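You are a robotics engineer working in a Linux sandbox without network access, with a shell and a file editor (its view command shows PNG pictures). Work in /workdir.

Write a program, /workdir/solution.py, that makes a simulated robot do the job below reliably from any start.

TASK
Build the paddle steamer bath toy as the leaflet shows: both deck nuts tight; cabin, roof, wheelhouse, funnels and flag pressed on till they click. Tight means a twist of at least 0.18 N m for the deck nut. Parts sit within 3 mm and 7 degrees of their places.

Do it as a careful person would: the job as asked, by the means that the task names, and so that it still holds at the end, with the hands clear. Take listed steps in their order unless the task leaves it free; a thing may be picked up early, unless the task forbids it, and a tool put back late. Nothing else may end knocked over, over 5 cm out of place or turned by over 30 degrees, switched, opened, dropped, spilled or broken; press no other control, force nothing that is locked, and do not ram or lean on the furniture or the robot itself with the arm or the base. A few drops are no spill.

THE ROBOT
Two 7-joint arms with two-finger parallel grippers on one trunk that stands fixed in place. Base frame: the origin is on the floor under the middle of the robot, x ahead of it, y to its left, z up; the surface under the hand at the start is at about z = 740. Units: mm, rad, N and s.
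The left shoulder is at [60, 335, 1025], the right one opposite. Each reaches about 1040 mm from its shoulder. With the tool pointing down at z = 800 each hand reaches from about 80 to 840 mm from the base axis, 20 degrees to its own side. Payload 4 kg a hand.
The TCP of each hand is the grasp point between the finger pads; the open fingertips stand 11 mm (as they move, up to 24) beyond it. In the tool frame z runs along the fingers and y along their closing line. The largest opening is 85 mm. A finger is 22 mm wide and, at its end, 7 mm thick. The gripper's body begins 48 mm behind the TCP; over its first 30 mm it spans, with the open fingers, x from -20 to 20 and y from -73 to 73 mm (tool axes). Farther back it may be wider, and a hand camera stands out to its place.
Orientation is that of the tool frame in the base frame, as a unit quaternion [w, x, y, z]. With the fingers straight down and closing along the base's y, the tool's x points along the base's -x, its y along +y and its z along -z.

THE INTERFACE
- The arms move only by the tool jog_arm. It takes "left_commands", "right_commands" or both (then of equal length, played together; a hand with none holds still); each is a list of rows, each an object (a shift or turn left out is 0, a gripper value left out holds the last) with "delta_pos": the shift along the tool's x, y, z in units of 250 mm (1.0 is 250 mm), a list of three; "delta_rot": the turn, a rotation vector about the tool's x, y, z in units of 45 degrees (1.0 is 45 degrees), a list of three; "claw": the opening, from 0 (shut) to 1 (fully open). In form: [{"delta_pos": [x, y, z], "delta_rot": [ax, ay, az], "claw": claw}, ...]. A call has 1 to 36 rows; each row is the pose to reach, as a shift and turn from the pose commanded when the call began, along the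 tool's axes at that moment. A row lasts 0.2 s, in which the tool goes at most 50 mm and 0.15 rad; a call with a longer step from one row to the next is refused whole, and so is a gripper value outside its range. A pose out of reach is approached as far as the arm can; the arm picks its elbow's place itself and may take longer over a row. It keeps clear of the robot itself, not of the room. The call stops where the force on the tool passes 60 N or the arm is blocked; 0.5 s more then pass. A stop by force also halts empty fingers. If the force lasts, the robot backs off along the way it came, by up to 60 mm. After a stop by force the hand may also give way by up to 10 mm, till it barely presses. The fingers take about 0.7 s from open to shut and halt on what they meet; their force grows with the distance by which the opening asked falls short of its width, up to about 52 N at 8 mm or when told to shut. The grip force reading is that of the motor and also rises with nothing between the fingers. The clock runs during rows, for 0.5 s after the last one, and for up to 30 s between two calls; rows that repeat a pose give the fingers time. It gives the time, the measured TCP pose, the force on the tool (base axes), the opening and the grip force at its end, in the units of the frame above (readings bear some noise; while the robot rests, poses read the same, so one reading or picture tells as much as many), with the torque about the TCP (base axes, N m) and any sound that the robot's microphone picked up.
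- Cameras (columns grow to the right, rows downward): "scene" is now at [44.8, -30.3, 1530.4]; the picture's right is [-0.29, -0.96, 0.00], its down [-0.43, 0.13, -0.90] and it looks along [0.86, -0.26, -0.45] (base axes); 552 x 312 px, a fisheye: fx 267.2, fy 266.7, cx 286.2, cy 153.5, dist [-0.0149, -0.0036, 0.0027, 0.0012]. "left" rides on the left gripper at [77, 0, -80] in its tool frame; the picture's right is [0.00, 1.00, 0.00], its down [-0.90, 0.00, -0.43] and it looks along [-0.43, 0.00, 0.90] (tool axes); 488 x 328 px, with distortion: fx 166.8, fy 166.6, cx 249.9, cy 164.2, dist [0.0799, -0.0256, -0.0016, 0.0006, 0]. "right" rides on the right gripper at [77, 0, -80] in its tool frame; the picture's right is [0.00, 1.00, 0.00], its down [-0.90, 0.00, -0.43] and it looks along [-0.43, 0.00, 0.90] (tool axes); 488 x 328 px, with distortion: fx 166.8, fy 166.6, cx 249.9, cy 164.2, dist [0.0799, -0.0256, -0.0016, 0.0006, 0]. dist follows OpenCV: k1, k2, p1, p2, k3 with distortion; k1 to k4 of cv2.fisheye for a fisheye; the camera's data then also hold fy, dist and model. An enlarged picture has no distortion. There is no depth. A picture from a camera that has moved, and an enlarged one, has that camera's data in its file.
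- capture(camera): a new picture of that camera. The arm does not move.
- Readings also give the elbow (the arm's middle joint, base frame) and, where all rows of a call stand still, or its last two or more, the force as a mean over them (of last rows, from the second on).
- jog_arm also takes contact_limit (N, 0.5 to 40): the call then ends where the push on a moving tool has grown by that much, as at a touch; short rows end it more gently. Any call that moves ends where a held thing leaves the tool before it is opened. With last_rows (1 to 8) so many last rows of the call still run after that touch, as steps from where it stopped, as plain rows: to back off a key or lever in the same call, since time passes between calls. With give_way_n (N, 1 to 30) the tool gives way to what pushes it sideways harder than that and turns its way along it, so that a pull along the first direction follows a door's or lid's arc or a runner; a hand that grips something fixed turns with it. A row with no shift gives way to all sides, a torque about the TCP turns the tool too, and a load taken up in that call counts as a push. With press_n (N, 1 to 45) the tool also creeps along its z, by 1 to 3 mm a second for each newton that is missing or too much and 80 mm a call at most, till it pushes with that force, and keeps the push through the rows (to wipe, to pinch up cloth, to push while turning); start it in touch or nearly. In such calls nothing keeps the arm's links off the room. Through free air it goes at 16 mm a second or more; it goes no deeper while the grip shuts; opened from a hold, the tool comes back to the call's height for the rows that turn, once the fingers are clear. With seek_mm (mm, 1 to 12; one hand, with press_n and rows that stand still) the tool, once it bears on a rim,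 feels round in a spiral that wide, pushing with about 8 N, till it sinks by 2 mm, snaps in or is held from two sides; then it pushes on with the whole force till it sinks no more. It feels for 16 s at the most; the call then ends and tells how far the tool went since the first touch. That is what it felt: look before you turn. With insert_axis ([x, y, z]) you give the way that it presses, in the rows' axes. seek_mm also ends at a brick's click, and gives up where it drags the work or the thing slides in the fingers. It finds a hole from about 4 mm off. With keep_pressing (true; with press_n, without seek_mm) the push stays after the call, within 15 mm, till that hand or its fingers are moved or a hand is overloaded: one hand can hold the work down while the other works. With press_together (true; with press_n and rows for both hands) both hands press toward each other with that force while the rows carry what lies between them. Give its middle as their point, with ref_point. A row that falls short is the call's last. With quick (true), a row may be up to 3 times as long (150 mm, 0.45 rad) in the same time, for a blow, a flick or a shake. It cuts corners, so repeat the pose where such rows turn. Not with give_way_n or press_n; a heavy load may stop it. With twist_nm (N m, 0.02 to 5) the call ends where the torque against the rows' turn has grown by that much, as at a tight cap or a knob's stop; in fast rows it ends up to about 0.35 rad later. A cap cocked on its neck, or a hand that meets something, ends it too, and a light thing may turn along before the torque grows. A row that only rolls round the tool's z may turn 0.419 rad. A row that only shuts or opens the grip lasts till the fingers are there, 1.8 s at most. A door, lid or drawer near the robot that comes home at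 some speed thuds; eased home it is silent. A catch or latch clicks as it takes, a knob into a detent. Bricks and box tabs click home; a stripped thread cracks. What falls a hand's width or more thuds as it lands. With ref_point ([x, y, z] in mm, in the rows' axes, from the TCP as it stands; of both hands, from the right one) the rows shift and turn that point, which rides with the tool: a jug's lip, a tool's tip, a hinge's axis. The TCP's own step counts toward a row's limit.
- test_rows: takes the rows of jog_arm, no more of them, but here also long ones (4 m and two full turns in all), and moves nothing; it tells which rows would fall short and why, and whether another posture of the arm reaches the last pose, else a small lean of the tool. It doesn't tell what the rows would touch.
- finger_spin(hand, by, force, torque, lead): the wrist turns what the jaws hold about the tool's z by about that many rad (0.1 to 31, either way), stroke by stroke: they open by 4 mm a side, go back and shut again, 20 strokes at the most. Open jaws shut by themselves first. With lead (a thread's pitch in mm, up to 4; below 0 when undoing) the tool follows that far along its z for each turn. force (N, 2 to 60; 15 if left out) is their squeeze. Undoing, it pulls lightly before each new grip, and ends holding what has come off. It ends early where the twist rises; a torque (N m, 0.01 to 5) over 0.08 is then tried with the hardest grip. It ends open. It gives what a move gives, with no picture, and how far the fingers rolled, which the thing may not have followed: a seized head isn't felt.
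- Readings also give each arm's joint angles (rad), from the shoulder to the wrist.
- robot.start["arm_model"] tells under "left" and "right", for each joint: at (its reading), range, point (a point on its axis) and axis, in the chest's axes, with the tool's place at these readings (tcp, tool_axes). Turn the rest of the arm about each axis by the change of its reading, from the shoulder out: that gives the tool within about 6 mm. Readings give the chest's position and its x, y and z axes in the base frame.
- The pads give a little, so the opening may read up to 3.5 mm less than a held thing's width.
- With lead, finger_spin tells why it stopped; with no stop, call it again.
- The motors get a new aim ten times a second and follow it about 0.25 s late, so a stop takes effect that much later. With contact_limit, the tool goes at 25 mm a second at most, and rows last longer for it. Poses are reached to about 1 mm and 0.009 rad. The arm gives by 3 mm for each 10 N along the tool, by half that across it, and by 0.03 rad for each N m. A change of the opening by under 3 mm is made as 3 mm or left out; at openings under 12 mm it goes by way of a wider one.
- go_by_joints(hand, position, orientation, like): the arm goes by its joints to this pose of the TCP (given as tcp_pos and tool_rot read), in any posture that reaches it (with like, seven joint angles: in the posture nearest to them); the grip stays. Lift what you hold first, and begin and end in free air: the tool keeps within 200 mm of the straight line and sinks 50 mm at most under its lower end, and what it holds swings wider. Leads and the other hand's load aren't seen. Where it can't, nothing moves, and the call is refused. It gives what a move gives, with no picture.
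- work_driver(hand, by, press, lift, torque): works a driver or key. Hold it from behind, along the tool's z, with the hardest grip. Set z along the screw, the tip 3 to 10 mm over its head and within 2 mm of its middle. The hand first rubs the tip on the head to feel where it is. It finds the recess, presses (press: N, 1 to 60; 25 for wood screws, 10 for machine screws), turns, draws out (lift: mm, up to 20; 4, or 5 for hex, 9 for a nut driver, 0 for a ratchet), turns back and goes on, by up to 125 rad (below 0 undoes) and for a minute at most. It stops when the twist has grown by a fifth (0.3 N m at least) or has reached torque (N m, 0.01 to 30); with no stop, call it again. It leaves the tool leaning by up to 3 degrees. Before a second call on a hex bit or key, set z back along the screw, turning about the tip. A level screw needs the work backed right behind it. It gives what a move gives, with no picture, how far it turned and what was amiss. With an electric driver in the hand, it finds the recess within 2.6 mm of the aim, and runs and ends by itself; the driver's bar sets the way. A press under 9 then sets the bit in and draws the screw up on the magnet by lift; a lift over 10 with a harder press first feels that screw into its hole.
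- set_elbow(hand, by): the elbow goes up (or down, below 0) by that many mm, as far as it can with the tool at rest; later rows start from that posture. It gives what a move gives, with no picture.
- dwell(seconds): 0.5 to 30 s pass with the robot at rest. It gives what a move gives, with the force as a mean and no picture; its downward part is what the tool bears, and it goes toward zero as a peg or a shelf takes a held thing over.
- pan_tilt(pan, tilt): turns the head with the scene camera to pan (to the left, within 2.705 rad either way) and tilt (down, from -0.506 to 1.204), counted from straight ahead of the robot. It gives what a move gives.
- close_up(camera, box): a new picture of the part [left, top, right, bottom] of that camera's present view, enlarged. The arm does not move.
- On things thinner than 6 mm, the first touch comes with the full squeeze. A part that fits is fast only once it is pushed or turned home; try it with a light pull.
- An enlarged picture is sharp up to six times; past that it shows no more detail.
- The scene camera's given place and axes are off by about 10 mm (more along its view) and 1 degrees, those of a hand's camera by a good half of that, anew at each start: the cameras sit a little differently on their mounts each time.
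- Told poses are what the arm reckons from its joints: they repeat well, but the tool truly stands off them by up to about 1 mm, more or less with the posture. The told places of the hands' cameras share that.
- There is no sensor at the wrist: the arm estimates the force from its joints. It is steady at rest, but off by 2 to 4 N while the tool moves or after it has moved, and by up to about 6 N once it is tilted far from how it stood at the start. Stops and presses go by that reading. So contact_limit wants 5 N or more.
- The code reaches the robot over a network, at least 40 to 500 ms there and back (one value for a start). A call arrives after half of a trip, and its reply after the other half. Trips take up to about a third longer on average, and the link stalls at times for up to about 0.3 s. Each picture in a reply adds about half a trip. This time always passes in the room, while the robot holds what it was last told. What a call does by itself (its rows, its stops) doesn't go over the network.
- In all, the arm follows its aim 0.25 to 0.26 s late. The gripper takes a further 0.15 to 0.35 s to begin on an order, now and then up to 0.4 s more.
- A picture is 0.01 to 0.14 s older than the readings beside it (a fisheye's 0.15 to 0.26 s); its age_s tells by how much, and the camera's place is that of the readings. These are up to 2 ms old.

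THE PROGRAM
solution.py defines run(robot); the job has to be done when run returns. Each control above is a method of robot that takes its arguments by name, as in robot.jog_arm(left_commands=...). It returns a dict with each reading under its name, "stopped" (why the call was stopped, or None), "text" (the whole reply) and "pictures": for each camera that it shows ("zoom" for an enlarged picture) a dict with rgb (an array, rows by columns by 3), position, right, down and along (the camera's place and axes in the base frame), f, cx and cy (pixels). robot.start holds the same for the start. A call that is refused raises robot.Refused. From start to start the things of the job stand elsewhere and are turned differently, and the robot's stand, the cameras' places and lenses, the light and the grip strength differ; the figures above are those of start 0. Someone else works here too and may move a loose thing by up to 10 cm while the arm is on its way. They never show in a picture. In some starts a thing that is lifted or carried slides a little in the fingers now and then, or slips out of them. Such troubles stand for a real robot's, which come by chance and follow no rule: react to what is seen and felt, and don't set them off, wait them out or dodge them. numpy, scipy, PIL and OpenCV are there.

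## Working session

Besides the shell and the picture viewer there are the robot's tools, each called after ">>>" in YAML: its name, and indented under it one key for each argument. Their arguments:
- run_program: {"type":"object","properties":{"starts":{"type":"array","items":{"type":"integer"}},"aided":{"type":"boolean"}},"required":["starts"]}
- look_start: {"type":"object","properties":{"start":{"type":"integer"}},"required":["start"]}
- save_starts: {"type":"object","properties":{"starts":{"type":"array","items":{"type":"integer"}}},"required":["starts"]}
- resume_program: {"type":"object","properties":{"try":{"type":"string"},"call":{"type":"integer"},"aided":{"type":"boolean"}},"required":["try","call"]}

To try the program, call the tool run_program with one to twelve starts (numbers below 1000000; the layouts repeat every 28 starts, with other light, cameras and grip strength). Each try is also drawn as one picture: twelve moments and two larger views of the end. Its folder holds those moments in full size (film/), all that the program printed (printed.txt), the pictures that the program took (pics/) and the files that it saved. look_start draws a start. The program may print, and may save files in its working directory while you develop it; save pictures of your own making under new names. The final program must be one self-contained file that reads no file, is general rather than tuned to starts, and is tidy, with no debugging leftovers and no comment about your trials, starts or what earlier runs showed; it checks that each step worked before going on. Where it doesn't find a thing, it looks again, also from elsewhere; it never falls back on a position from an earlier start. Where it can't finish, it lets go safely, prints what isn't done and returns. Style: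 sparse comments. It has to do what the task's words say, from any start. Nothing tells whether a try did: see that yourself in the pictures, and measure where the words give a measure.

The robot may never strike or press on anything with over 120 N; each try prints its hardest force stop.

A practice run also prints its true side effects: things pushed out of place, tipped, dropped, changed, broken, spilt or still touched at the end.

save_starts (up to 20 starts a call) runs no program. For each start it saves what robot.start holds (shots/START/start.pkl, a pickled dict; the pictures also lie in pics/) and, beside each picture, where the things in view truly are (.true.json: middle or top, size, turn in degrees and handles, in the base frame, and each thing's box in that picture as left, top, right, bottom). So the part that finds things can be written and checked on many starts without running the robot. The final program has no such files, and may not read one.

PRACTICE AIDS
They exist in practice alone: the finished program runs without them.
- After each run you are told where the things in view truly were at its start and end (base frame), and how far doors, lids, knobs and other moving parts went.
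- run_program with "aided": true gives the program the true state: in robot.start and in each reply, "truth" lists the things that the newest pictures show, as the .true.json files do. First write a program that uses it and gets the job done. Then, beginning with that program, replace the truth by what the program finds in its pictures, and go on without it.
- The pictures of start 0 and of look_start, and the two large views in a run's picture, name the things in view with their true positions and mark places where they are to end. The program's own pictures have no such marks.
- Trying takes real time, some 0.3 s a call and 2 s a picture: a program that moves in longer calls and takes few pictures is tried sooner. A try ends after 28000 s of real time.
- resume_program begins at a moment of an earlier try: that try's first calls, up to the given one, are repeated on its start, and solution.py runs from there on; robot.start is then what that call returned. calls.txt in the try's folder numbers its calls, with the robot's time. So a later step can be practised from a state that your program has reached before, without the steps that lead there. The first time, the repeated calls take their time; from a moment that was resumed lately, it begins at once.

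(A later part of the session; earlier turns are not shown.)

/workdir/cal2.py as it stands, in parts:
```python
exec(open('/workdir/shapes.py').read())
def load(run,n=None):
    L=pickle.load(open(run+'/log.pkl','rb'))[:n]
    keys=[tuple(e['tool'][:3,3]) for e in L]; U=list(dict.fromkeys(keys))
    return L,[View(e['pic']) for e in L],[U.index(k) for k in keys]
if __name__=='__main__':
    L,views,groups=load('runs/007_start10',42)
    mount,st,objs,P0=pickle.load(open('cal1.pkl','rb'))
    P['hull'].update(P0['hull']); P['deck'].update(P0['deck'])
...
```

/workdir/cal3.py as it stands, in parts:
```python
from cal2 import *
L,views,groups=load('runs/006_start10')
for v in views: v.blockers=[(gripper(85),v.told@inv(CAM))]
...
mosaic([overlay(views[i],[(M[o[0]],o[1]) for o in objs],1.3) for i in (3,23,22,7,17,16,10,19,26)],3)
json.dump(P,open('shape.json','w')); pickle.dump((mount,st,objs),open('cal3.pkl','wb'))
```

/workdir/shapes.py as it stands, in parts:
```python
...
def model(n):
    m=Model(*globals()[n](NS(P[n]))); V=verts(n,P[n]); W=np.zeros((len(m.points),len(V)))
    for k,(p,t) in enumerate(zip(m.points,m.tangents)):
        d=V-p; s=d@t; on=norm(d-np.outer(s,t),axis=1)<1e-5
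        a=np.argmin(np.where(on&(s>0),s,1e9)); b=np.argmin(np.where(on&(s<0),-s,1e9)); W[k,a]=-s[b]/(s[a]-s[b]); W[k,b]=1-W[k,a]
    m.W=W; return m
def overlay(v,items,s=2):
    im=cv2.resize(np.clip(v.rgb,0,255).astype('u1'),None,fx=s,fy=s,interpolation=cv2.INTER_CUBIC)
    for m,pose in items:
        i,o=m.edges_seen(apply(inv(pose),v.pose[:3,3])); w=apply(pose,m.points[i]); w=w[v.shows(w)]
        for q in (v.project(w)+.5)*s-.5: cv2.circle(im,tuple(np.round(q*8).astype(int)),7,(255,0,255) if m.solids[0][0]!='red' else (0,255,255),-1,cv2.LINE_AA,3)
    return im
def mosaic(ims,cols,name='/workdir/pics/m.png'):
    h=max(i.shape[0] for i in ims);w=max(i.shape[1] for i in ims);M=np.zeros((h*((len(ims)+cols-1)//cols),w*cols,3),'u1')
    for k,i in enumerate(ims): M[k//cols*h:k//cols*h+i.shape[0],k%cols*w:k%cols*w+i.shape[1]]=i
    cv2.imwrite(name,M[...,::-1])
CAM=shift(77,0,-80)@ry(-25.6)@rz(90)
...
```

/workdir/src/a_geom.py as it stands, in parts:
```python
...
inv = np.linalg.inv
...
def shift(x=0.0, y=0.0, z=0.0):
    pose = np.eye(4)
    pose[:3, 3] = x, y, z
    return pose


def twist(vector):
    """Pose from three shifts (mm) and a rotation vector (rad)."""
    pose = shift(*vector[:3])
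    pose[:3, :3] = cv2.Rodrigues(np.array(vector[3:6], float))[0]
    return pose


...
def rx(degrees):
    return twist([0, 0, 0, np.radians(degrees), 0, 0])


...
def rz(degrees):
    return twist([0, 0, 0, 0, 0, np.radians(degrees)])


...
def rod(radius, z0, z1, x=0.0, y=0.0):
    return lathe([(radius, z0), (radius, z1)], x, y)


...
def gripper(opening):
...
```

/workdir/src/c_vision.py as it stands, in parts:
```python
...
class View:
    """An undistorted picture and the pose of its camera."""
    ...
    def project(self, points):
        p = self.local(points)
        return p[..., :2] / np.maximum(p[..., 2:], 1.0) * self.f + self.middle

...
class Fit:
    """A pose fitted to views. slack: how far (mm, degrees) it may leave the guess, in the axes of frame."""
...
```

>>> run_program:
  starts: [56,57,58,59,32,33,34,35,36,37]
  aided: true

```text
start 56: the program crashed; ended at 52 s after 33 calls; force stops 0; side effects: none; picture: runs/011_start56/film.png
truly, at the start (base frame, mm): steamer hull middle [652.0, -35.0, 770.0], turned -9.0 degrees; ballast block middle [588.0, 243.0, 757.0], turned -79.0 degrees; paddle wheel axle middle [714.0, 277.0, 773.0], turned -80.0 degrees; steamer deck middle [699.0, 376.0, 754.0], turned 1.0 degrees; steamer mast middle [716.0, -401.0, 793.0], turned -90.0 degrees; lookout basket middle [568.0, -347.0, 751.0], turned -90.0 degrees; steamer rudder middle [669.0, -397.0, 749.0], turned -59.0 degrees; deck nut middle [588.0, -175.0, 748.0], turned 135.0 degrees; deck nut middle [568.0, -289.0, 752.0], turned -90.0 degrees; steamer cabin middle [945.0, -292.0, 758.0], turned 25.0 degrees; cabin roof middle [731.0, -298.0, 754.0], turned -22.0 degrees; steamer wheelhouse middle [789.0, -382.0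, 757.0], turned -76.0 degrees; steamer funnel middle [727.0, -213.0, 755.0], turned -87.0 degrees; steamer funnel middle [699.0, -157.0, 751.0], turned 75.0 degrees; mast flag middle [633.0, -305.0, 748.0], turned 173.0 degrees; green toy tray middle [676.0, -313.0, 760.0], turned -90.0 degrees
truly, at the end (base frame, mm): steamer hull middle [652.0, -35.0, 770.0], turned -9.0 degrees; ballast block middle [588.0, 243.0, 757.0], turned -79.0 degrees; paddle wheel axle middle [714.0, 277.0, 773.0], turned -80.0 degrees; steamer deck middle [699.0, 376.0, 754.0], turned 1.0 degrees; steamer mast middle [716.0, -401.0, 793.0], turned -90.0 degrees; lookout basket middle [568.0, -347.0, 751.0], turned -90.0 degrees; steamer rudder middle [669.0, -397.0, 749.0], turned -59.0 degrees; deck nut middle [588.0, -175.0, 748.0], turned 135.0 degrees; deck nut middle [568.0, -289.0, 752.0], turned -90.0 degrees; steamer cabin middle [945.0, -292.0, 758.0], turned 25.0 degrees; cabin roof middle [731.0, -298.0, 754.0], turned -22.0 degrees; steamer wheelhouse middle [789.0, -382.0, 757.0], turned -76.0 degrees; steamer funnel middle [727.0, -213.0, 755.0], turned -87.0 degrees; steamer funnel middle [699.0, -157.0, 751.0], turned 75.0 degrees; mast flag middle [633.0, -305.0, 748.0], turned 173.0 degrees; green toy tray middle [676.0, -313.0, 760.0], turned -90.0 degrees
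Traceback (most recent call last):
  File "solution.py", line 114, in run
    c=at['green toy tray']+[0,30,0] if s<0 else at['steamer deck']+[0,-70,0]
      ~~^^^^^^^^^^^^^^^^^^
KeyError: 'green toy tray'

start 57: the program crashed; ended at 51 s after 33 calls; force stops 0; side effects: none; picture: runs/011_start57/film.png
truly, at the start (base frame, mm): steamer hull middle [713.0, 73.0, 770.0], turned 123.0 degrees; ballast block middle [578.0, 348.0, 757.0], turned -93.0 degrees; paddle wheel axle middle [726.0, 339.0, 773.0], turned -93.0 degrees; steamer deck middle [685.0, 453.0, 754.0], turned -3.0 degrees; steamer mast middle [725.0, -348.0, 793.0], turned -90.0 degrees; lookout basket middle [577.0, -294.0, 751.0], turned -90.0 degrees; steamer rudder middle [598.0, -346.0, 771.0], turned 0.0 degrees; deck nut middle [571.0, -159.0, 752.0], turned 6.0 degrees; deck nut middle [577.0, -236.0, 752.0], turned -90.0 degrees; steamer cabin middle [788.0, -208.0, 762.0], turned -90.0 degrees; cabin roof middle [705.0, -208.0, 754.0], turned -90.0 degrees; steamer wheelhouse middle [891.0, -191.0, 753.0], turned -22.0 degrees; steamer funnel middle [720.0, -290.0, 755.0], turned -14.0 degrees; steamer funnel middle [706.0, -128.0, 751.0], turned 90.0 degrees; mast flag middle [630.0, -255.0, 748.0], turned 171.0 degrees; green toy tray middle [685.0, -260.0, 760.0], turned -90.0 degrees
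truly, at the end (base frame, mm): steamer hull middle [713.0, 73.0, 770.0], turned 123.0 degrees; ballast block middle [578.0, 348.0, 757.0], turned -93.0 degrees; paddle wheel axle middle [726.0, 339.0, 773.0], turned -93.0 degrees; steamer deck middle [685.0, 453.0, 754.0], turned -3.0 degrees; steamer mast middle [725.0, -348.0, 793.0], turned -90.0 degrees; lookout basket middle [577.0, -294.0, 751.0], turned -90.0 degrees; steamer rudder middle [598.0, -346.0, 771.0], turned 0.0 degrees; deck nut middle [571.0, -159.0, 752.0], turned 6.0 degrees; deck nut middle [577.0, -236.0, 752.0], turned -90.0 degrees; steamer cabin middle [788.0, -208.0, 762.0], turned -90.0 degrees; cabin roof middle [705.0, -208.0, 754.0], turned -90.0 degrees; steamer funnel middle [720.0, -290.0, 755.0], turned -14.0 degrees; steamer funnel middle [706.0, -128.0, 751.0], turned 90.0 degrees; mast flag middle [630.0, -255.0, 748.0], turned 171.0 degrees; paddle steamer leaflet middle [975.0, 94.0, 873.0], turned -88.0 degrees; green toy tray middle [685.0, -260.0, 760.0], turned -90.0 degrees
Traceback (most recent call last):
  File "solution.py", line 114, in run
    c=at['green toy tray']+[0,30,0] if s<0 else at['steamer deck']+[0,-70,0]
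      ~~^^^^^^^^^^^^^^^^^^
KeyError: 'green toy tray'

start 58: the program crashed; ended at 57 s after 33 calls; force stops 0; side effects: none; picture: runs/011_start58/film.png
truly, at the start (base frame, mm): steamer hull middle [678.0, 11.0, 770.0], turned -24.0 degrees; ballast block middle [594.0, 234.0, 757.0], turned -92.0 degrees; paddle wheel axle middle [742.0, 226.0, 773.0], turned -92.0 degrees; steamer deck middle [701.0, 339.0, 754.0], turned -2.0 degrees; steamer mast middle [725.0, -398.0, 793.0], turned -90.0 degrees; lookout basket middle [577.0, -344.0, 751.0], turned -90.0 degrees; steamer rudder middle [663.0, -408.0, 752.0], turned 174.0 degrees; deck nut middle [587.0, -214.0, 752.0], turned 163.0 degrees; deck nut middle [593.0, -290.0, 752.0], turned 50.0 degrees; steamer cabin middle [788.0, -258.0, 762.0], turned -90.0 degrees; cabin roof middle [705.0, -258.0, 754.0], turned -90.0 degrees; steamer wheelhouse middle [876.0, -339.0, 753.0], turned 39.0 degrees; steamer funnel middle [701.0, -167.0, 751.0], turned -121.0 degrees; steamer funnel middle [618.0, -155.0, 751.0], turned -73.0 degrees; mast flag middle [652.0, -317.0, 748.0], turned -178.0 degrees; green toy tray middle [685.0, -310.0, 760.0], turned -90.0 degrees
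truly, at the end (base frame, mm): steamer hull middle [678.0, 11.0, 770.0], turned -24.0 degrees; ballast block middle [594.0, 234.0, 757.0], turned -92.0 degrees; paddle wheel axle middle [742.0, 226.0, 773.0], turned -92.0 degrees; steamer deck middle [701.0, 339.0, 754.0], turned -2.0 degrees; steamer mast middle [725.0, -398.0, 793.0], turned -90.0 degrees; lookout basket middle [577.0, -344.0, 751.0], turned -90.0 degrees; steamer rudder middle [663.0, -408.0, 752.0], turned 174.0 degrees; deck nut middle [587.0, -214.0, 752.0], turned 163.0 degrees; deck nut middle [593.0, -290.0, 752.0], turned 50.0 degrees; steamer cabin middle [788.0, -258.0, 762.0], turned -90.0 degrees; cabin roof middle [705.0, -258.0, 754.0], turned -90.0 degrees; steamer wheelhouse middle [876.0, -339.0, 753.0], turned 39.0 degrees; steamer funnel middle [701.0, -167.0, 751.0], turned -121.0 degrees; steamer funnel middle [618.0, -155.0, 751.0], turned -73.0 degrees; mast flag middle [652.0, -317.0, 748.0], turned -178.0 degrees; paddle steamer leaflet middle [965.0, 20.0, 873.0], turned -91.0 degrees
Traceback (most recent call last):
  File "solution.py", line 114, in run
    c=at['green toy tray']+[0,30,0] if s<0 else at['steamer deck']+[0,-70,0]
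      ~~^^^^^^^^^^^^^^^^^^
KeyError: 'green toy tray'

start 59: the program crashed; ended at 55 s after 33 calls; force stops 0; side effects: none; picture: runs/011_start59/film.png
truly, at the start (base frame, mm): steamer hull middle [698.0, 144.0, 770.0], turned -56.0 degrees; ballast block middle [577.0, 367.0, 757.0], turned -90.0 degrees; paddle wheel axle middle [713.0, 394.0, 773.0], turned -89.0 degrees; steamer deck middle [665.0, 505.0, 754.0], turned 1.0 degrees; steamer mast middle [725.0, -298.0, 793.0], turned -90.0 degrees; lookout basket middle [630.0, -53.0, 747.0], turned 115.0 degrees; steamer rudder middle [560.0, -294.0, 751.0], turned 58.0 degrees; deck nut middle [577.0, -128.0, 752.0], turned -90.0 degrees; deck nut middle [582.0, -207.0, 752.0], turned 93.0 degrees; steamer cabin middle [775.0, -220.0, 762.0], turned 84.0 degrees; cabin roof middle [705.0, -158.0, 754.0], turned -90.0 degrees; steamer wheelhouse middle [979.0, -176.0, 753.0], turned 46.0 degrees; steamer funnel middle [722.0, -59.0, 751.0], turned 108.0 degrees; steamer funnel middle [631.0, -253.0, 755.0], turned -146.0 degrees; mast flag middle [678.0, -252.0, 748.0], turned -19.0 degrees; grey toy tray middle [667.0, 454.0, 745.0], turned -89.0 degrees
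truly, at the end (base frame, mm): steamer hull middle [698.0, 144.0, 770.0], turned -56.0 degrees; ballast block middle [577.0, 367.0, 757.0], turned -90.0 degrees; paddle wheel axle middle [713.0, 394.0, 773.0], turned -89.0 degrees; steamer deck middle [665.0, 505.0, 754.0], turned 1.0 degrees; steamer mast middle [725.0, -298.0, 793.0], turned -90.0 degrees; lookout basket middle [630.0, -53.0, 747.0], turned 115.0 degrees; steamer rudder middle [560.0, -294.0, 751.0], turned 58.0 degrees; deck nut middle [577.0, -128.0, 752.0], turned -90.0 degrees; deck nut middle [582.0, -207.0, 752.0], turned 93.0 degrees; steamer cabin middle [775.0, -220.0, 762.0], turned 84.0 degrees; cabin roof middle [705.0, -158.0, 754.0], turned -90.0 degrees; steamer wheelhouse middle [979.0, -176.0, 753.0], turned 46.0 degrees; steamer funnel middle [722.0, -59.0, 751.0], turned 108.0 degrees; steamer funnel middle [631.0, -253.0, 755.0], turned -146.0 degrees; mast flag middle [678.0, -252.0, 748.0], turned -19.0 degrees; paddle steamer leaflet middle [979.0, 119.0, 873.0], turned -90.0 degrees
Traceback (most recent call last):
  File "solution.py", line 114, in run
    c=at['green toy tray']+[0,30,0] if s<0 else at['steamer deck']+[0,-70,0]
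      ~~^^^^^^^^^^^^^^^^^^
KeyError: 'green toy tray'

start 32: the program crashed; ended at 64 s after 33 calls; force stops 0; side effects: none; picture: runs/011_start32/film.png
truly, at the start (base frame, mm): steamer hull middle [683.0, -6.0, 770.0], turned 39.0 degrees; ballast block middle [610.0, 209.0, 757.0], turned 174.0 degrees; paddle wheel axle middle [733.0, 235.0, 773.0], turned -93.0 degrees; steamer deck middle [693.0, 349.0, 754.0], turned -3.0 degrees; steamer mast middle [725.0, -448.0, 793.0], turned -90.0 degrees; lookout basket middle [694.0, -448.0, 751.0], turned -93.0 degrees; steamer rudder middle [575.0, -407.0, 750.0], turned 40.0 degrees; deck nut middle [584.0, -193.0, 748.0], turned 115.0 degrees; deck nut middle [566.0, -304.0, 752.0], turned -171.0 degrees; steamer cabin middle [788.0, -308.0, 762.0], turned -90.0 degrees; cabin roof middle [705.0, -308.0, 754.0], turned -90.0 degrees; steamer wheelhouse middle [874.0, -327.0, 753.0], turned -33.0 degrees; steamer funnel middle [635.0, -278.0, 766.0], turned -90.0 degrees; steamer funnel middle [719.0, -399.0, 755.0], turned -172.0 degrees; mast flag middle [676.0, -395.0, 748.0], turned -153.0 degrees; green toy tray middle [685.0, -360.0, 760.0], turned -90.0 degrees
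truly, at the end (base frame, mm): steamer hull middle [683.0, -6.0, 770.0], turned 39.0 degrees; ballast block middle [610.0, 209.0, 757.0], turned 174.0 degrees; paddle wheel axle middle [733.0, 235.0, 773.0], turned -93.0 degrees; steamer deck middle [693.0, 349.0, 754.0], turned -3.0 degrees; steamer mast middle [725.0, -448.0, 793.0], turned -90.0 degrees; lookout basket middle [694.0, -448.0, 751.0], turned -93.0 degrees; steamer rudder middle [575.0, -407.0, 750.0], turned 40.0 degrees; deck nut middle [584.0, -193.0, 748.0], turned 115.0 degrees; deck nut middle [566.0, -304.0, 752.0], turned -171.0 degrees; steamer cabin middle [788.0, -308.0, 762.0], turned -90.0 degrees; cabin roof middle [705.0, -308.0, 754.0], turned -90.0 degrees; steamer wheelhouse middle [874.0, -327.0, 753.0], turned -33.0 degrees; steamer funnel middle [635.0, -278.0, 766.0], turned -90.0 degrees; steamer funnel middle [719.0, -399.0, 755.0], turned -172.0 degrees; mast flag middle [676.0, -395.0, 748.0], turned -153.0 degrees; paddle steamer leaflet middle [975.0, 14.0, 873.0], turned -90.0 degrees
Traceback (most recent call last):
  File "solution.py", line 114, in run
    c=at['green toy tray']+[0,30,0] if s<0 else at['steamer deck']+[0,-70,0]
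      ~~^^^^^^^^^^^^^^^^^^
KeyError: 'green toy tray'

start 33: the program crashed; ended at 55 s after 33 calls; force stops 0; side effects: none; picture: runs/011_start33/film.png
truly, at the start (base frame, mm): steamer hull middle [680.0, 125.0, 770.0], turned 33.0 degrees; ballast block middle [600.0, 371.0, 757.0], turned -86.0 degrees; paddle wheel axle middle [748.0, 380.0, 773.0], turned -86.0 degrees; steamer deck middle [694.0, 489.0, 754.0], turned 4.0 degrees; steamer mast middle [725.0, -298.0, 793.0], turned -90.0 degrees; lookout basket middle [577.0, -244.0, 751.0], turned -90.0 degrees; steamer rudder middle [679.0, -287.0, 749.0], turned -132.0 degrees; deck nut middle [595.0, -44.0, 748.0], turned -94.0 degrees; deck nut middle [776.0, -298.0, 752.0], turned 81.0 degrees; steamer cabin middle [788.0, -158.0, 762.0], turned -90.0 degrees; cabin roof middle [705.0, -158.0, 754.0], turned -90.0 degrees; steamer wheelhouse middle [866.0, -224.0, 753.0], turned -7.0 degrees; steamer funnel middle [619.0, -254.0, 755.0], turned -103.0 degrees; steamer funnel middle [735.0, -240.0, 755.0], turned -62.0 degrees; mast flag middle [687.0, -85.0, 750.0], turned -98.0 degrees; grey toy tray middle [699.0, 437.0, 745.0], turned -86.0 degrees
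truly, at the end (base frame, mm): steamer hull middle [680.0, 125.0, 770.0], turned 33.0 degrees; ballast block middle [600.0, 371.0, 757.0], turned -86.0 degrees; paddle wheel axle middle [748.0, 380.0, 773.0], turned -86.0 degrees; steamer deck middle [694.0, 489.0, 754.0], turned 4.0 degrees; steamer mast middle [725.0, -298.0, 793.0], turned -90.0 degrees; lookout basket middle [577.0, -244.0, 751.0], turned -90.0 degrees; steamer rudder middle [679.0, -287.0, 749.0], turned -132.0 degrees; deck nut middle [595.0, -44.0, 748.0], turned -94.0 degrees; deck nut middle [776.0, -298.0, 752.0], turned 81.0 degrees; steamer cabin middle [788.0, -158.0, 762.0], turned -90.0 degrees; cabin roof middle [705.0, -158.0, 754.0], turned -90.0 degrees; steamer wheelhouse middle [866.0, -224.0, 753.0], turned -7.0 degrees; steamer funnel middle [619.0, -254.0, 755.0], turned -103.0 degrees; steamer funnel middle [735.0, -240.0, 755.0], turned -62.0 degrees; mast flag middle [687.0, -85.0, 750.0], turned -98.0 degrees; green toy tray middle [685.0, -210.0, 760.0], turned -90.0 degrees
Traceback (most recent call last):
  File "solution.py", line 114, in run
    c=at['green toy tray']+[0,30,0] if s<0 else at['steamer deck']+[0,-70,0]
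      ~~^^^^^^^^^^^^^^^^^^
KeyError: 'green toy tray'

start 34: the program crashed; ended at 58 s after 33 calls; force stops 0; side effects: none; picture: runs/011_start34/film.png
truly, at the start (base frame, mm): steamer hull middle [673.0, 35.0, 770.0], turned 139.0 degrees; ballast block middle [576.0, 270.0, 757.0], turned -33.0 degrees; paddle wheel axle middle [700.0, 282.0, 773.0], turned -91.0 degrees; steamer deck middle [657.0, 395.0, 754.0], turned -1.0 degrees; steamer mast middle [714.0, -405.0, 793.0], turned -92.0 degrees; lookout basket middle [603.0, -217.0, 751.0], turned 68.0 degrees; steamer rudder middle [661.0, -401.0, 749.0], turned -158.0 degrees; deck nut middle [595.0, -290.0, 752.0], turned 172.0 degrees; deck nut middle [575.0, -141.0, 748.0], turned -142.0 degrees; steamer cabin middle [781.0, -267.0, 762.0], turned -92.0 degrees; cabin roof middle [698.0, -265.0, 754.0], turned -92.0 degrees; steamer wheelhouse middle [867.0, -278.0, 753.0], turned -78.0 degrees; steamer funnel middle [658.0, -161.0, 751.0], turned 92.0 degrees; steamer funnel middle [750.0, -373.0, 755.0], turned 16.0 degrees; mast flag middle [716.0, -361.0, 748.0], turned -88.0 degrees; grey toy tray middle [656.0, 343.0, 745.0], turned -91.0 degrees
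truly, at the end (base frame, mm): steamer hull middle [673.0, 35.0, 770.0], turned 139.0 degrees; ballast block middle [576.0, 270.0, 757.0], turned -33.0 degrees; paddle wheel axle middle [700.0, 282.0, 773.0], turned -91.0 degrees; steamer deck middle [657.0, 395.0, 754.0], turned -1.0 degrees; steamer mast middle [714.0, -405.0, 793.0], turned -92.0 degrees; lookout basket middle [603.0, -217.0, 751.0], turned 68.0 degrees; steamer rudder middle [661.0, -401.0, 749.0], turned -158.0 degrees; deck nut middle [595.0, -290.0, 752.0], turned 172.0 degrees; deck nut middle [575.0, -141.0, 748.0], turned -142.0 degrees; steamer cabin middle [781.0, -267.0, 762.0], turned -92.0 degrees; cabin roof middle [698.0, -265.0, 754.0], turned -92.0 degrees; steamer wheelhouse middle [867.0, -278.0, 753.0], turned -78.0 degrees; steamer funnel middle [658.0, -161.0, 751.0], turned 92.0 degrees; steamer funnel middle [750.0, -373.0, 755.0], turned 16.0 degrees; mast flag middle [716.0, -361.0, 748.0], turned -88.0 degrees; paddle steamer leaflet middle [973.0, -13.0, 873.0], turned -80.0 degrees
Traceback (most recent call last):
  File "solution.py", line 114, in run
    c=at['green toy tray']+[0,30,0] if s<0 else at['steamer deck']+[0,-70,0]
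      ~~^^^^^^^^^^^^^^^^^^
KeyError: 'green toy tray'

start 35: the program crashed; ended at 57 s after 33 calls; force stops 0; side effects: none; picture: runs/011_start35/film.png
truly, at the start (base frame, mm): steamer hull middle [676.0, 31.0, 770.0], turned 178.0 degrees; ballast block middle [583.0, 174.0, 753.0], turned 72.0 degrees; paddle wheel axle middle [728.0, 278.0, 773.0], turned -87.0 degrees; steamer deck middle [676.0, 387.0, 754.0], turned 3.0 degrees; steamer mast middle [725.0, -398.0, 793.0], turned -90.0 degrees; lookout basket middle [590.0, -311.0, 751.0], turned 160.0 degrees; steamer rudder middle [598.0, -396.0, 771.0], turned 0.0 degrees; deck nut middle [577.0, -228.0, 752.0], turned -90.0 degrees; deck nut middle [582.0, -145.0, 748.0], turned 34.0 degrees; steamer cabin middle [788.0, -258.0, 762.0], turned -90.0 degrees; cabin roof middle [705.0, -258.0, 754.0], turned -90.0 degrees; steamer wheelhouse middle [793.0, -370.0, 757.0], turned -90.0 degrees; steamer funnel middle [674.0, -368.0, 755.0], turned 65.0 degrees; steamer funnel middle [625.0, -207.0, 755.0], turned 88.0 degrees; mast flag middle [642.0, -152.0, 744.0], turned 89.0 degrees; green toy tray middle [685.0, -310.0, 760.0], turned -90.0 degrees
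truly, at the end (base frame, mm): steamer hull middle [676.0, 31.0, 770.0], turned 178.0 degrees; ballast block middle [583.0, 174.0, 753.0], turned 72.0 degrees; paddle wheel axle middle [728.0, 278.0, 773.0], turned -87.0 degrees; steamer deck middle [676.0, 387.0, 754.0], turned 3.0 degrees; steamer mast middle [725.0, -398.0, 793.0], turned -90.0 degrees; lookout basket middle [590.0, -311.0, 751.0], turned 160.0 degrees; steamer rudder middle [598.0, -396.0, 771.0], turned 0.0 degrees; deck nut middle [577.0, -228.0, 752.0], turned -90.0 degrees; deck nut middle [582.0, -145.0, 748.0], turned 34.0 degrees; steamer cabin middle [788.0, -258.0, 762.0], turned -90.0 degrees; cabin roof middle [705.0, -258.0, 754.0], turned -90.0 degrees; steamer wheelhouse middle [793.0, -370.0, 757.0], turned -90.0 degrees; steamer funnel middle [674.0, -368.0, 755.0], turned 65.0 degrees; steamer funnel middle [625.0, -207.0, 755.0], turned 88.0 degrees; mast flag middle [642.0, -152.0, 744.0], turned 89.0 degrees; paddle steamer leaflet middle [959.0, 61.0, 873.0], turned -91.0 degrees
Traceback (most recent call last):
  File "solution.py", line 114, in run
    c=at['green toy tray']+[0,30,0] if s<0 else at['steamer deck']+[0,-70,0]
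      ~~^^^^^^^^^^^^^^^^^^
KeyError: 'green toy tray'

start 36: the program crashed; ended at 51 s after 33 calls; force stops 0; side effects: none; picture: runs/011_start36/film.png
truly, at the start (base frame, mm): steamer hull middle [674.0, -4.0, 770.0], turned 168.0 degrees; ballast block middle [568.0, 174.0, 753.0], turned -63.0 degrees; paddle wheel axle middle [745.0, 217.0, 771.0], turned 164.0 degrees; steamer deck middle [684.0, 382.0, 754.0], turned 0.0 degrees; steamer mast middle [721.0, -398.0, 793.0], turned -91.0 degrees; lookout basket middle [592.0, -343.0, 751.0], turned 72.0 degrees; steamer rudder middle [675.0, -399.0, 749.0], turned 135.0 degrees; deck nut middle [589.0, -135.0, 748.0], turned -26.0 degrees; deck nut middle [581.0, -210.0, 752.0], turned 112.0 degrees; steamer cabin middle [880.0, -299.0, 758.0], turned -81.0 degrees; cabin roof middle [704.0, -258.0, 754.0], turned -91.0 degrees; steamer wheelhouse middle [783.0, -285.0, 757.0], turned 108.0 degrees; steamer funnel middle [645.0, -240.0, 755.0], turned 14.0 degrees; steamer funnel middle [712.0, -343.0, 755.0], turned -110.0 degrees; mast flag middle [673.0, -344.0, 748.0], turned 81.0 degrees; green toy tray middle [683.0, -310.0, 760.0], turned -91.0 degrees
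truly, at the end (base frame, mm): steamer hull middle [674.0, -4.0, 770.0], turned 168.0 degrees; ballast block middle [568.0, 174.0, 753.0], turned -63.0 degrees; paddle wheel axle middle [745.0, 217.0, 771.0], turned 164.0 degrees; steamer deck middle [684.0, 382.0, 754.0], turned 0.0 degrees; steamer mast middle [721.0, -398.0, 793.0], turned -91.0 degrees; lookout basket middle [592.0, -343.0, 751.0], turned 72.0 degrees; steamer rudder middle [675.0, -399.0, 749.0], turned 135.0 degrees; deck nut middle [589.0, -135.0, 748.0], turned -26.0 degrees; deck nut middle [581.0, -210.0, 752.0], turned 112.0 degrees; steamer cabin middle [880.0, -299.0, 758.0], turned -81.0 degrees; cabin roof middle [704.0, -258.0, 754.0], turned -91.0 degrees; steamer wheelhouse middle [783.0, -285.0, 757.0], turned 108.0 degrees; steamer funnel middle [645.0, -240.0, 755.0], turned 14.0 degrees; steamer funnel middle [712.0, -343.0, 755.0], turned -110.0 degrees; mast flag middle [673.0, -344.0, 748.0], turned 81.0 degrees; green toy tray middle [683.0, -310.0, 760.0], turned -91.0 degrees
Traceback (most recent call last):
  File "solution.py", line 114, in run
    c=at['green toy tray']+[0,30,0] if s<0 else at['steamer deck']+[0,-70,0]
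      ~~^^^^^^^^^^^^^^^^^^
KeyError: 'green toy tray'

start 37: the program crashed; ended at 63 s after 33 calls; force stops 0; side effects: none; picture: runs/011_start37/film.png
truly, at the start (base frame, mm): steamer hull middle [694.0, -88.0, 770.0], turned 172.0 degrees; ballast block middle [612.0, 232.0, 757.0], turned 101.0 degrees; paddle wheel axle middle [694.0, 192.0, 771.0], turned -176.0 degrees; steamer deck middle [681.0, 331.0, 754.0], turned 3.0 degrees; steamer mast middle [725.0, -448.0, 793.0], turned -90.0 degrees; lookout basket middle [566.0, -409.0, 751.0], turned -168.0 degrees; steamer rudder middle [598.0, -446.0, 771.0], turned 0.0 degrees; deck nut middle [595.0, -296.0, 752.0], turned 88.0 degrees; deck nut middle [669.0, -440.0, 752.0], turned 164.0 degrees; steamer cabin middle [883.0, -316.0, 758.0], turned 97.0 degrees; cabin roof middle [705.0, -308.0, 754.0], turned -90.0 degrees; steamer wheelhouse middle [804.0, -395.0, 757.0], turned -123.0 degrees; steamer funnel middle [703.0, -214.0, 751.0], turned -114.0 degrees; steamer funnel middle [733.0, -400.0, 755.0], turned 119.0 degrees; mast flag middle [653.0, -320.0, 748.0], turned -100.0 degrees; green toy tray middle [685.0, -360.0, 760.0], turned -90.0 degrees
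truly, at the end (base frame, mm): steamer hull middle [694.0, -88.0, 770.0], turned 172.0 degrees; ballast block middle [612.0, 232.0, 757.0], turned 101.0 degrees; paddle wheel axle middle [694.0, 192.0, 771.0], turned -176.0 degrees; steamer deck middle [681.0, 331.0, 754.0], turned 3.0 degrees; steamer mast middle [725.0, -448.0, 793.0], turned -90.0 degrees; lookout basket middle [566.0, -409.0, 751.0], turned -168.0 degrees; steamer rudder middle [598.0, -446.0, 771.0], turned 0.0 degrees; deck nut middle [595.0, -296.0, 752.0], turned 88.0 degrees; deck nut middle [669.0, -440.0, 752.0], turned 164.0 degrees; steamer cabin middle [883.0, -316.0, 758.0], turned 97.0 degrees; cabin roof middle [705.0, -308.0, 754.0], turned -90.0 degrees; steamer wheelhouse middle [804.0, -395.0, 757.0], turned -123.0 degrees; steamer funnel middle [703.0, -214.0, 751.0], turned -114.0 degrees; steamer funnel middle [733.0, -400.0, 755.0], turned 119.0 degrees; mast flag middle [653.0, -320.0, 748.0], turned -100.0 degrees; green toy tray middle [685.0, -360.0, 760.0], turned -90.0 degrees
Traceback (most recent call last):
  File "solution.py", line 114, in run
    c=at['green toy tray']+[0,30,0] if s<0 else at['steamer deck']+[0,-70,0]
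      ~~^^^^^^^^^^^^^^^^^^
KeyError: 'green toy tray'
```

```bash
cd /workdir && uptime
```

```text
 09:21:57 up  1:14,  0 users,  load average: 0.00, 0.01, 0.00
```

View /workdir/pics/m.png

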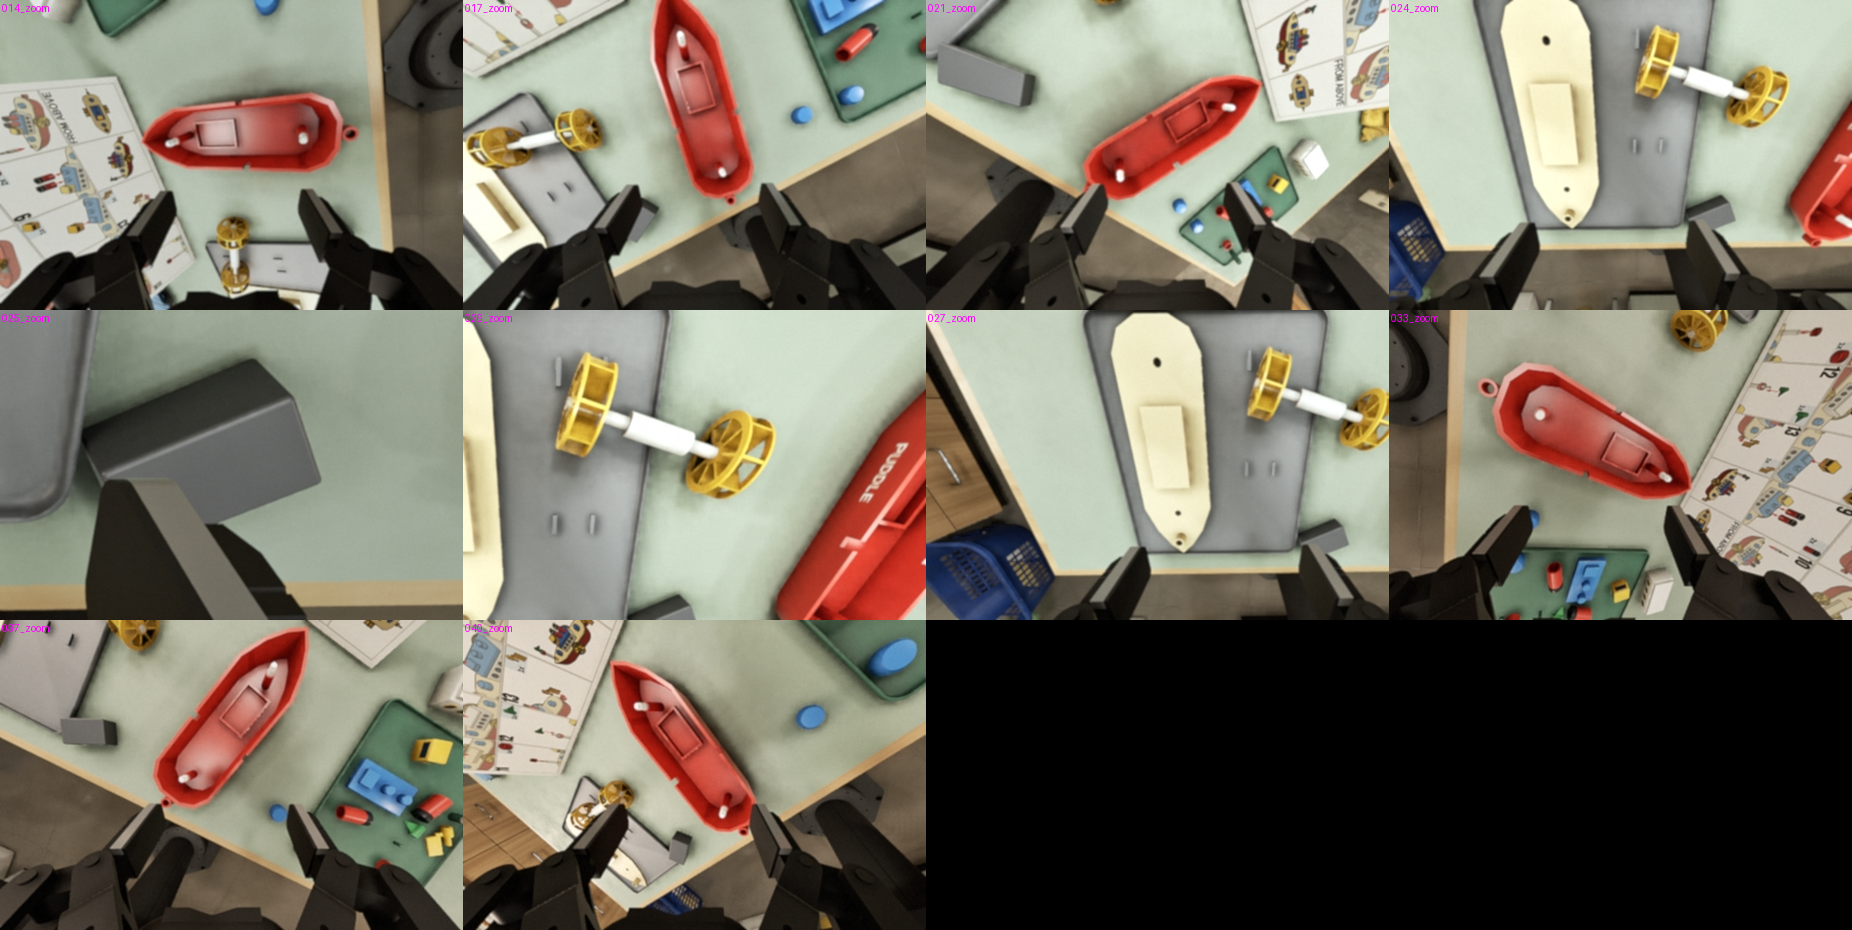

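```bash
cd /workdir && head -12 cal2.py && cat > cal4.py <<'EOF'
exec(open('/workdir/shapes.py').read())
def load(run):
    L=pickle.load(open(run+'/log.pkl','rb'))[:42]
    views=[View(e['pic']) for e in L]; keys=[tuple(e['tool'][:3,3]) for e in L]; U=list(dict.fromkeys(keys))
    for v in views: v.blockers=[(gripper(85),v.told@inv(CAM))]
    return L,views,[U.index(k) for k in keys]
def axle(p):
    S=[('white',rod(p.r,-69,69)),('white',rod(p.sr,-p.sl,p.sl))]+[('yellow',rod(p.wr,s*p.w0,s*p.w1)) for s in (1,-1)]
    return S,[],2
L,views,groups=load('runs/007_start10'); r=pickle.load(open('cal1.pkl','rb')); mount,st,objs=r[:3]
for v,g in zip(views,groups): v.pose=v.told@mount@twist(st['g'][g])
t=[t for t in json.load(open('shots/10/pics/000_scene.true.json'))['things'] if 'axle' in t['name']][0]; print(t)
sel=[29,35,41]
f=Fit(model('axle'),shift(*t['centre'])@rz(t['yaw'])@rx(90),[views[i] for i in sel],[5,5,3,3,3,5],6); print(f.support,f.pose)
for i in sel: views[i].told=views[i].pose
o=[['axle',f.pose,[1]*6]]
ims=[overlay(views[i],[(model('axle'),o[0][1])],1.3) for i in sel]
L,views,groups=load('runs/006_start10'); mount,st,objs=pickle.load(open('cal3.pkl','rb'))
for v,g in zip(views,groups): v.pose=v.told@mount@twist(st['g'][g])
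for i in (0,10,20):
    im=overlay(views[i],[(model('roof'),objs[0][1])],2.6); c=(views[i].project(objs[0][1][:3,3]+[0,0,10])*2.6).astype(int)
    ims.append(im[max(0,c[1]-213):c[1]+213,max(0,c[0]-317):c[0]+317])
mosaic(ims,3)
EOF
python3 cal4.py
```

```text
exec(open('/workdir/shapes.py').read())
def load(run,n=None):
    L=pickle.load(open(run+'/log.pkl','rb'))[:n]
    keys=[tuple(e['tool'][:3,3]) for e in L]; U=list(dict.fromkeys(keys))
    return L,[View(e['pic']) for e in L],[U.index(k) for k in keys]
if __name__=='__main__':
    L,views,groups=load('runs/007_start10',42)
    mount,st,objs,P0=pickle.load(open('cal1.pkl','rb'))
    P['hull'].update(P0['hull']); P['deck'].update(P0['deck'])
    P['hull'].update(h=42,ph=42,sh=60,sc=58,g1=40,g0=24,nz=30.5,pz=12,px=-22,pw=3,sy=.84,sx=.82,fl=4); objs[0][1][2,3]=740.5
    P['deck'].update(t=4,sh=20,pz=14); objs[1][1][2,3]=745.9
    mount,st=bundle(views,groups,objs,mount,[2,2,2,1.5,1.5,1,1,1,.7],True,fs=.02,gs=(.5,.002),state=st)
{'name': 'paddle wheel axle', 'centre': [731.0, 236.0, 773.0], 'size': [58.0, 138.0, 57.0], 'yaw': -85.0, 'tilt': 0, 'foot_top_z': [744.0, 801.0], 'box': [170, 112, 186, 146]}
0.45622972 [[  0.08  -0.01  -1.   730.97]
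 [ -1.     0.01  -0.08 236.95]
 [  0.01   1.    -0.01 773.24]
 [  0.     0.     0.     1.  ]]
```

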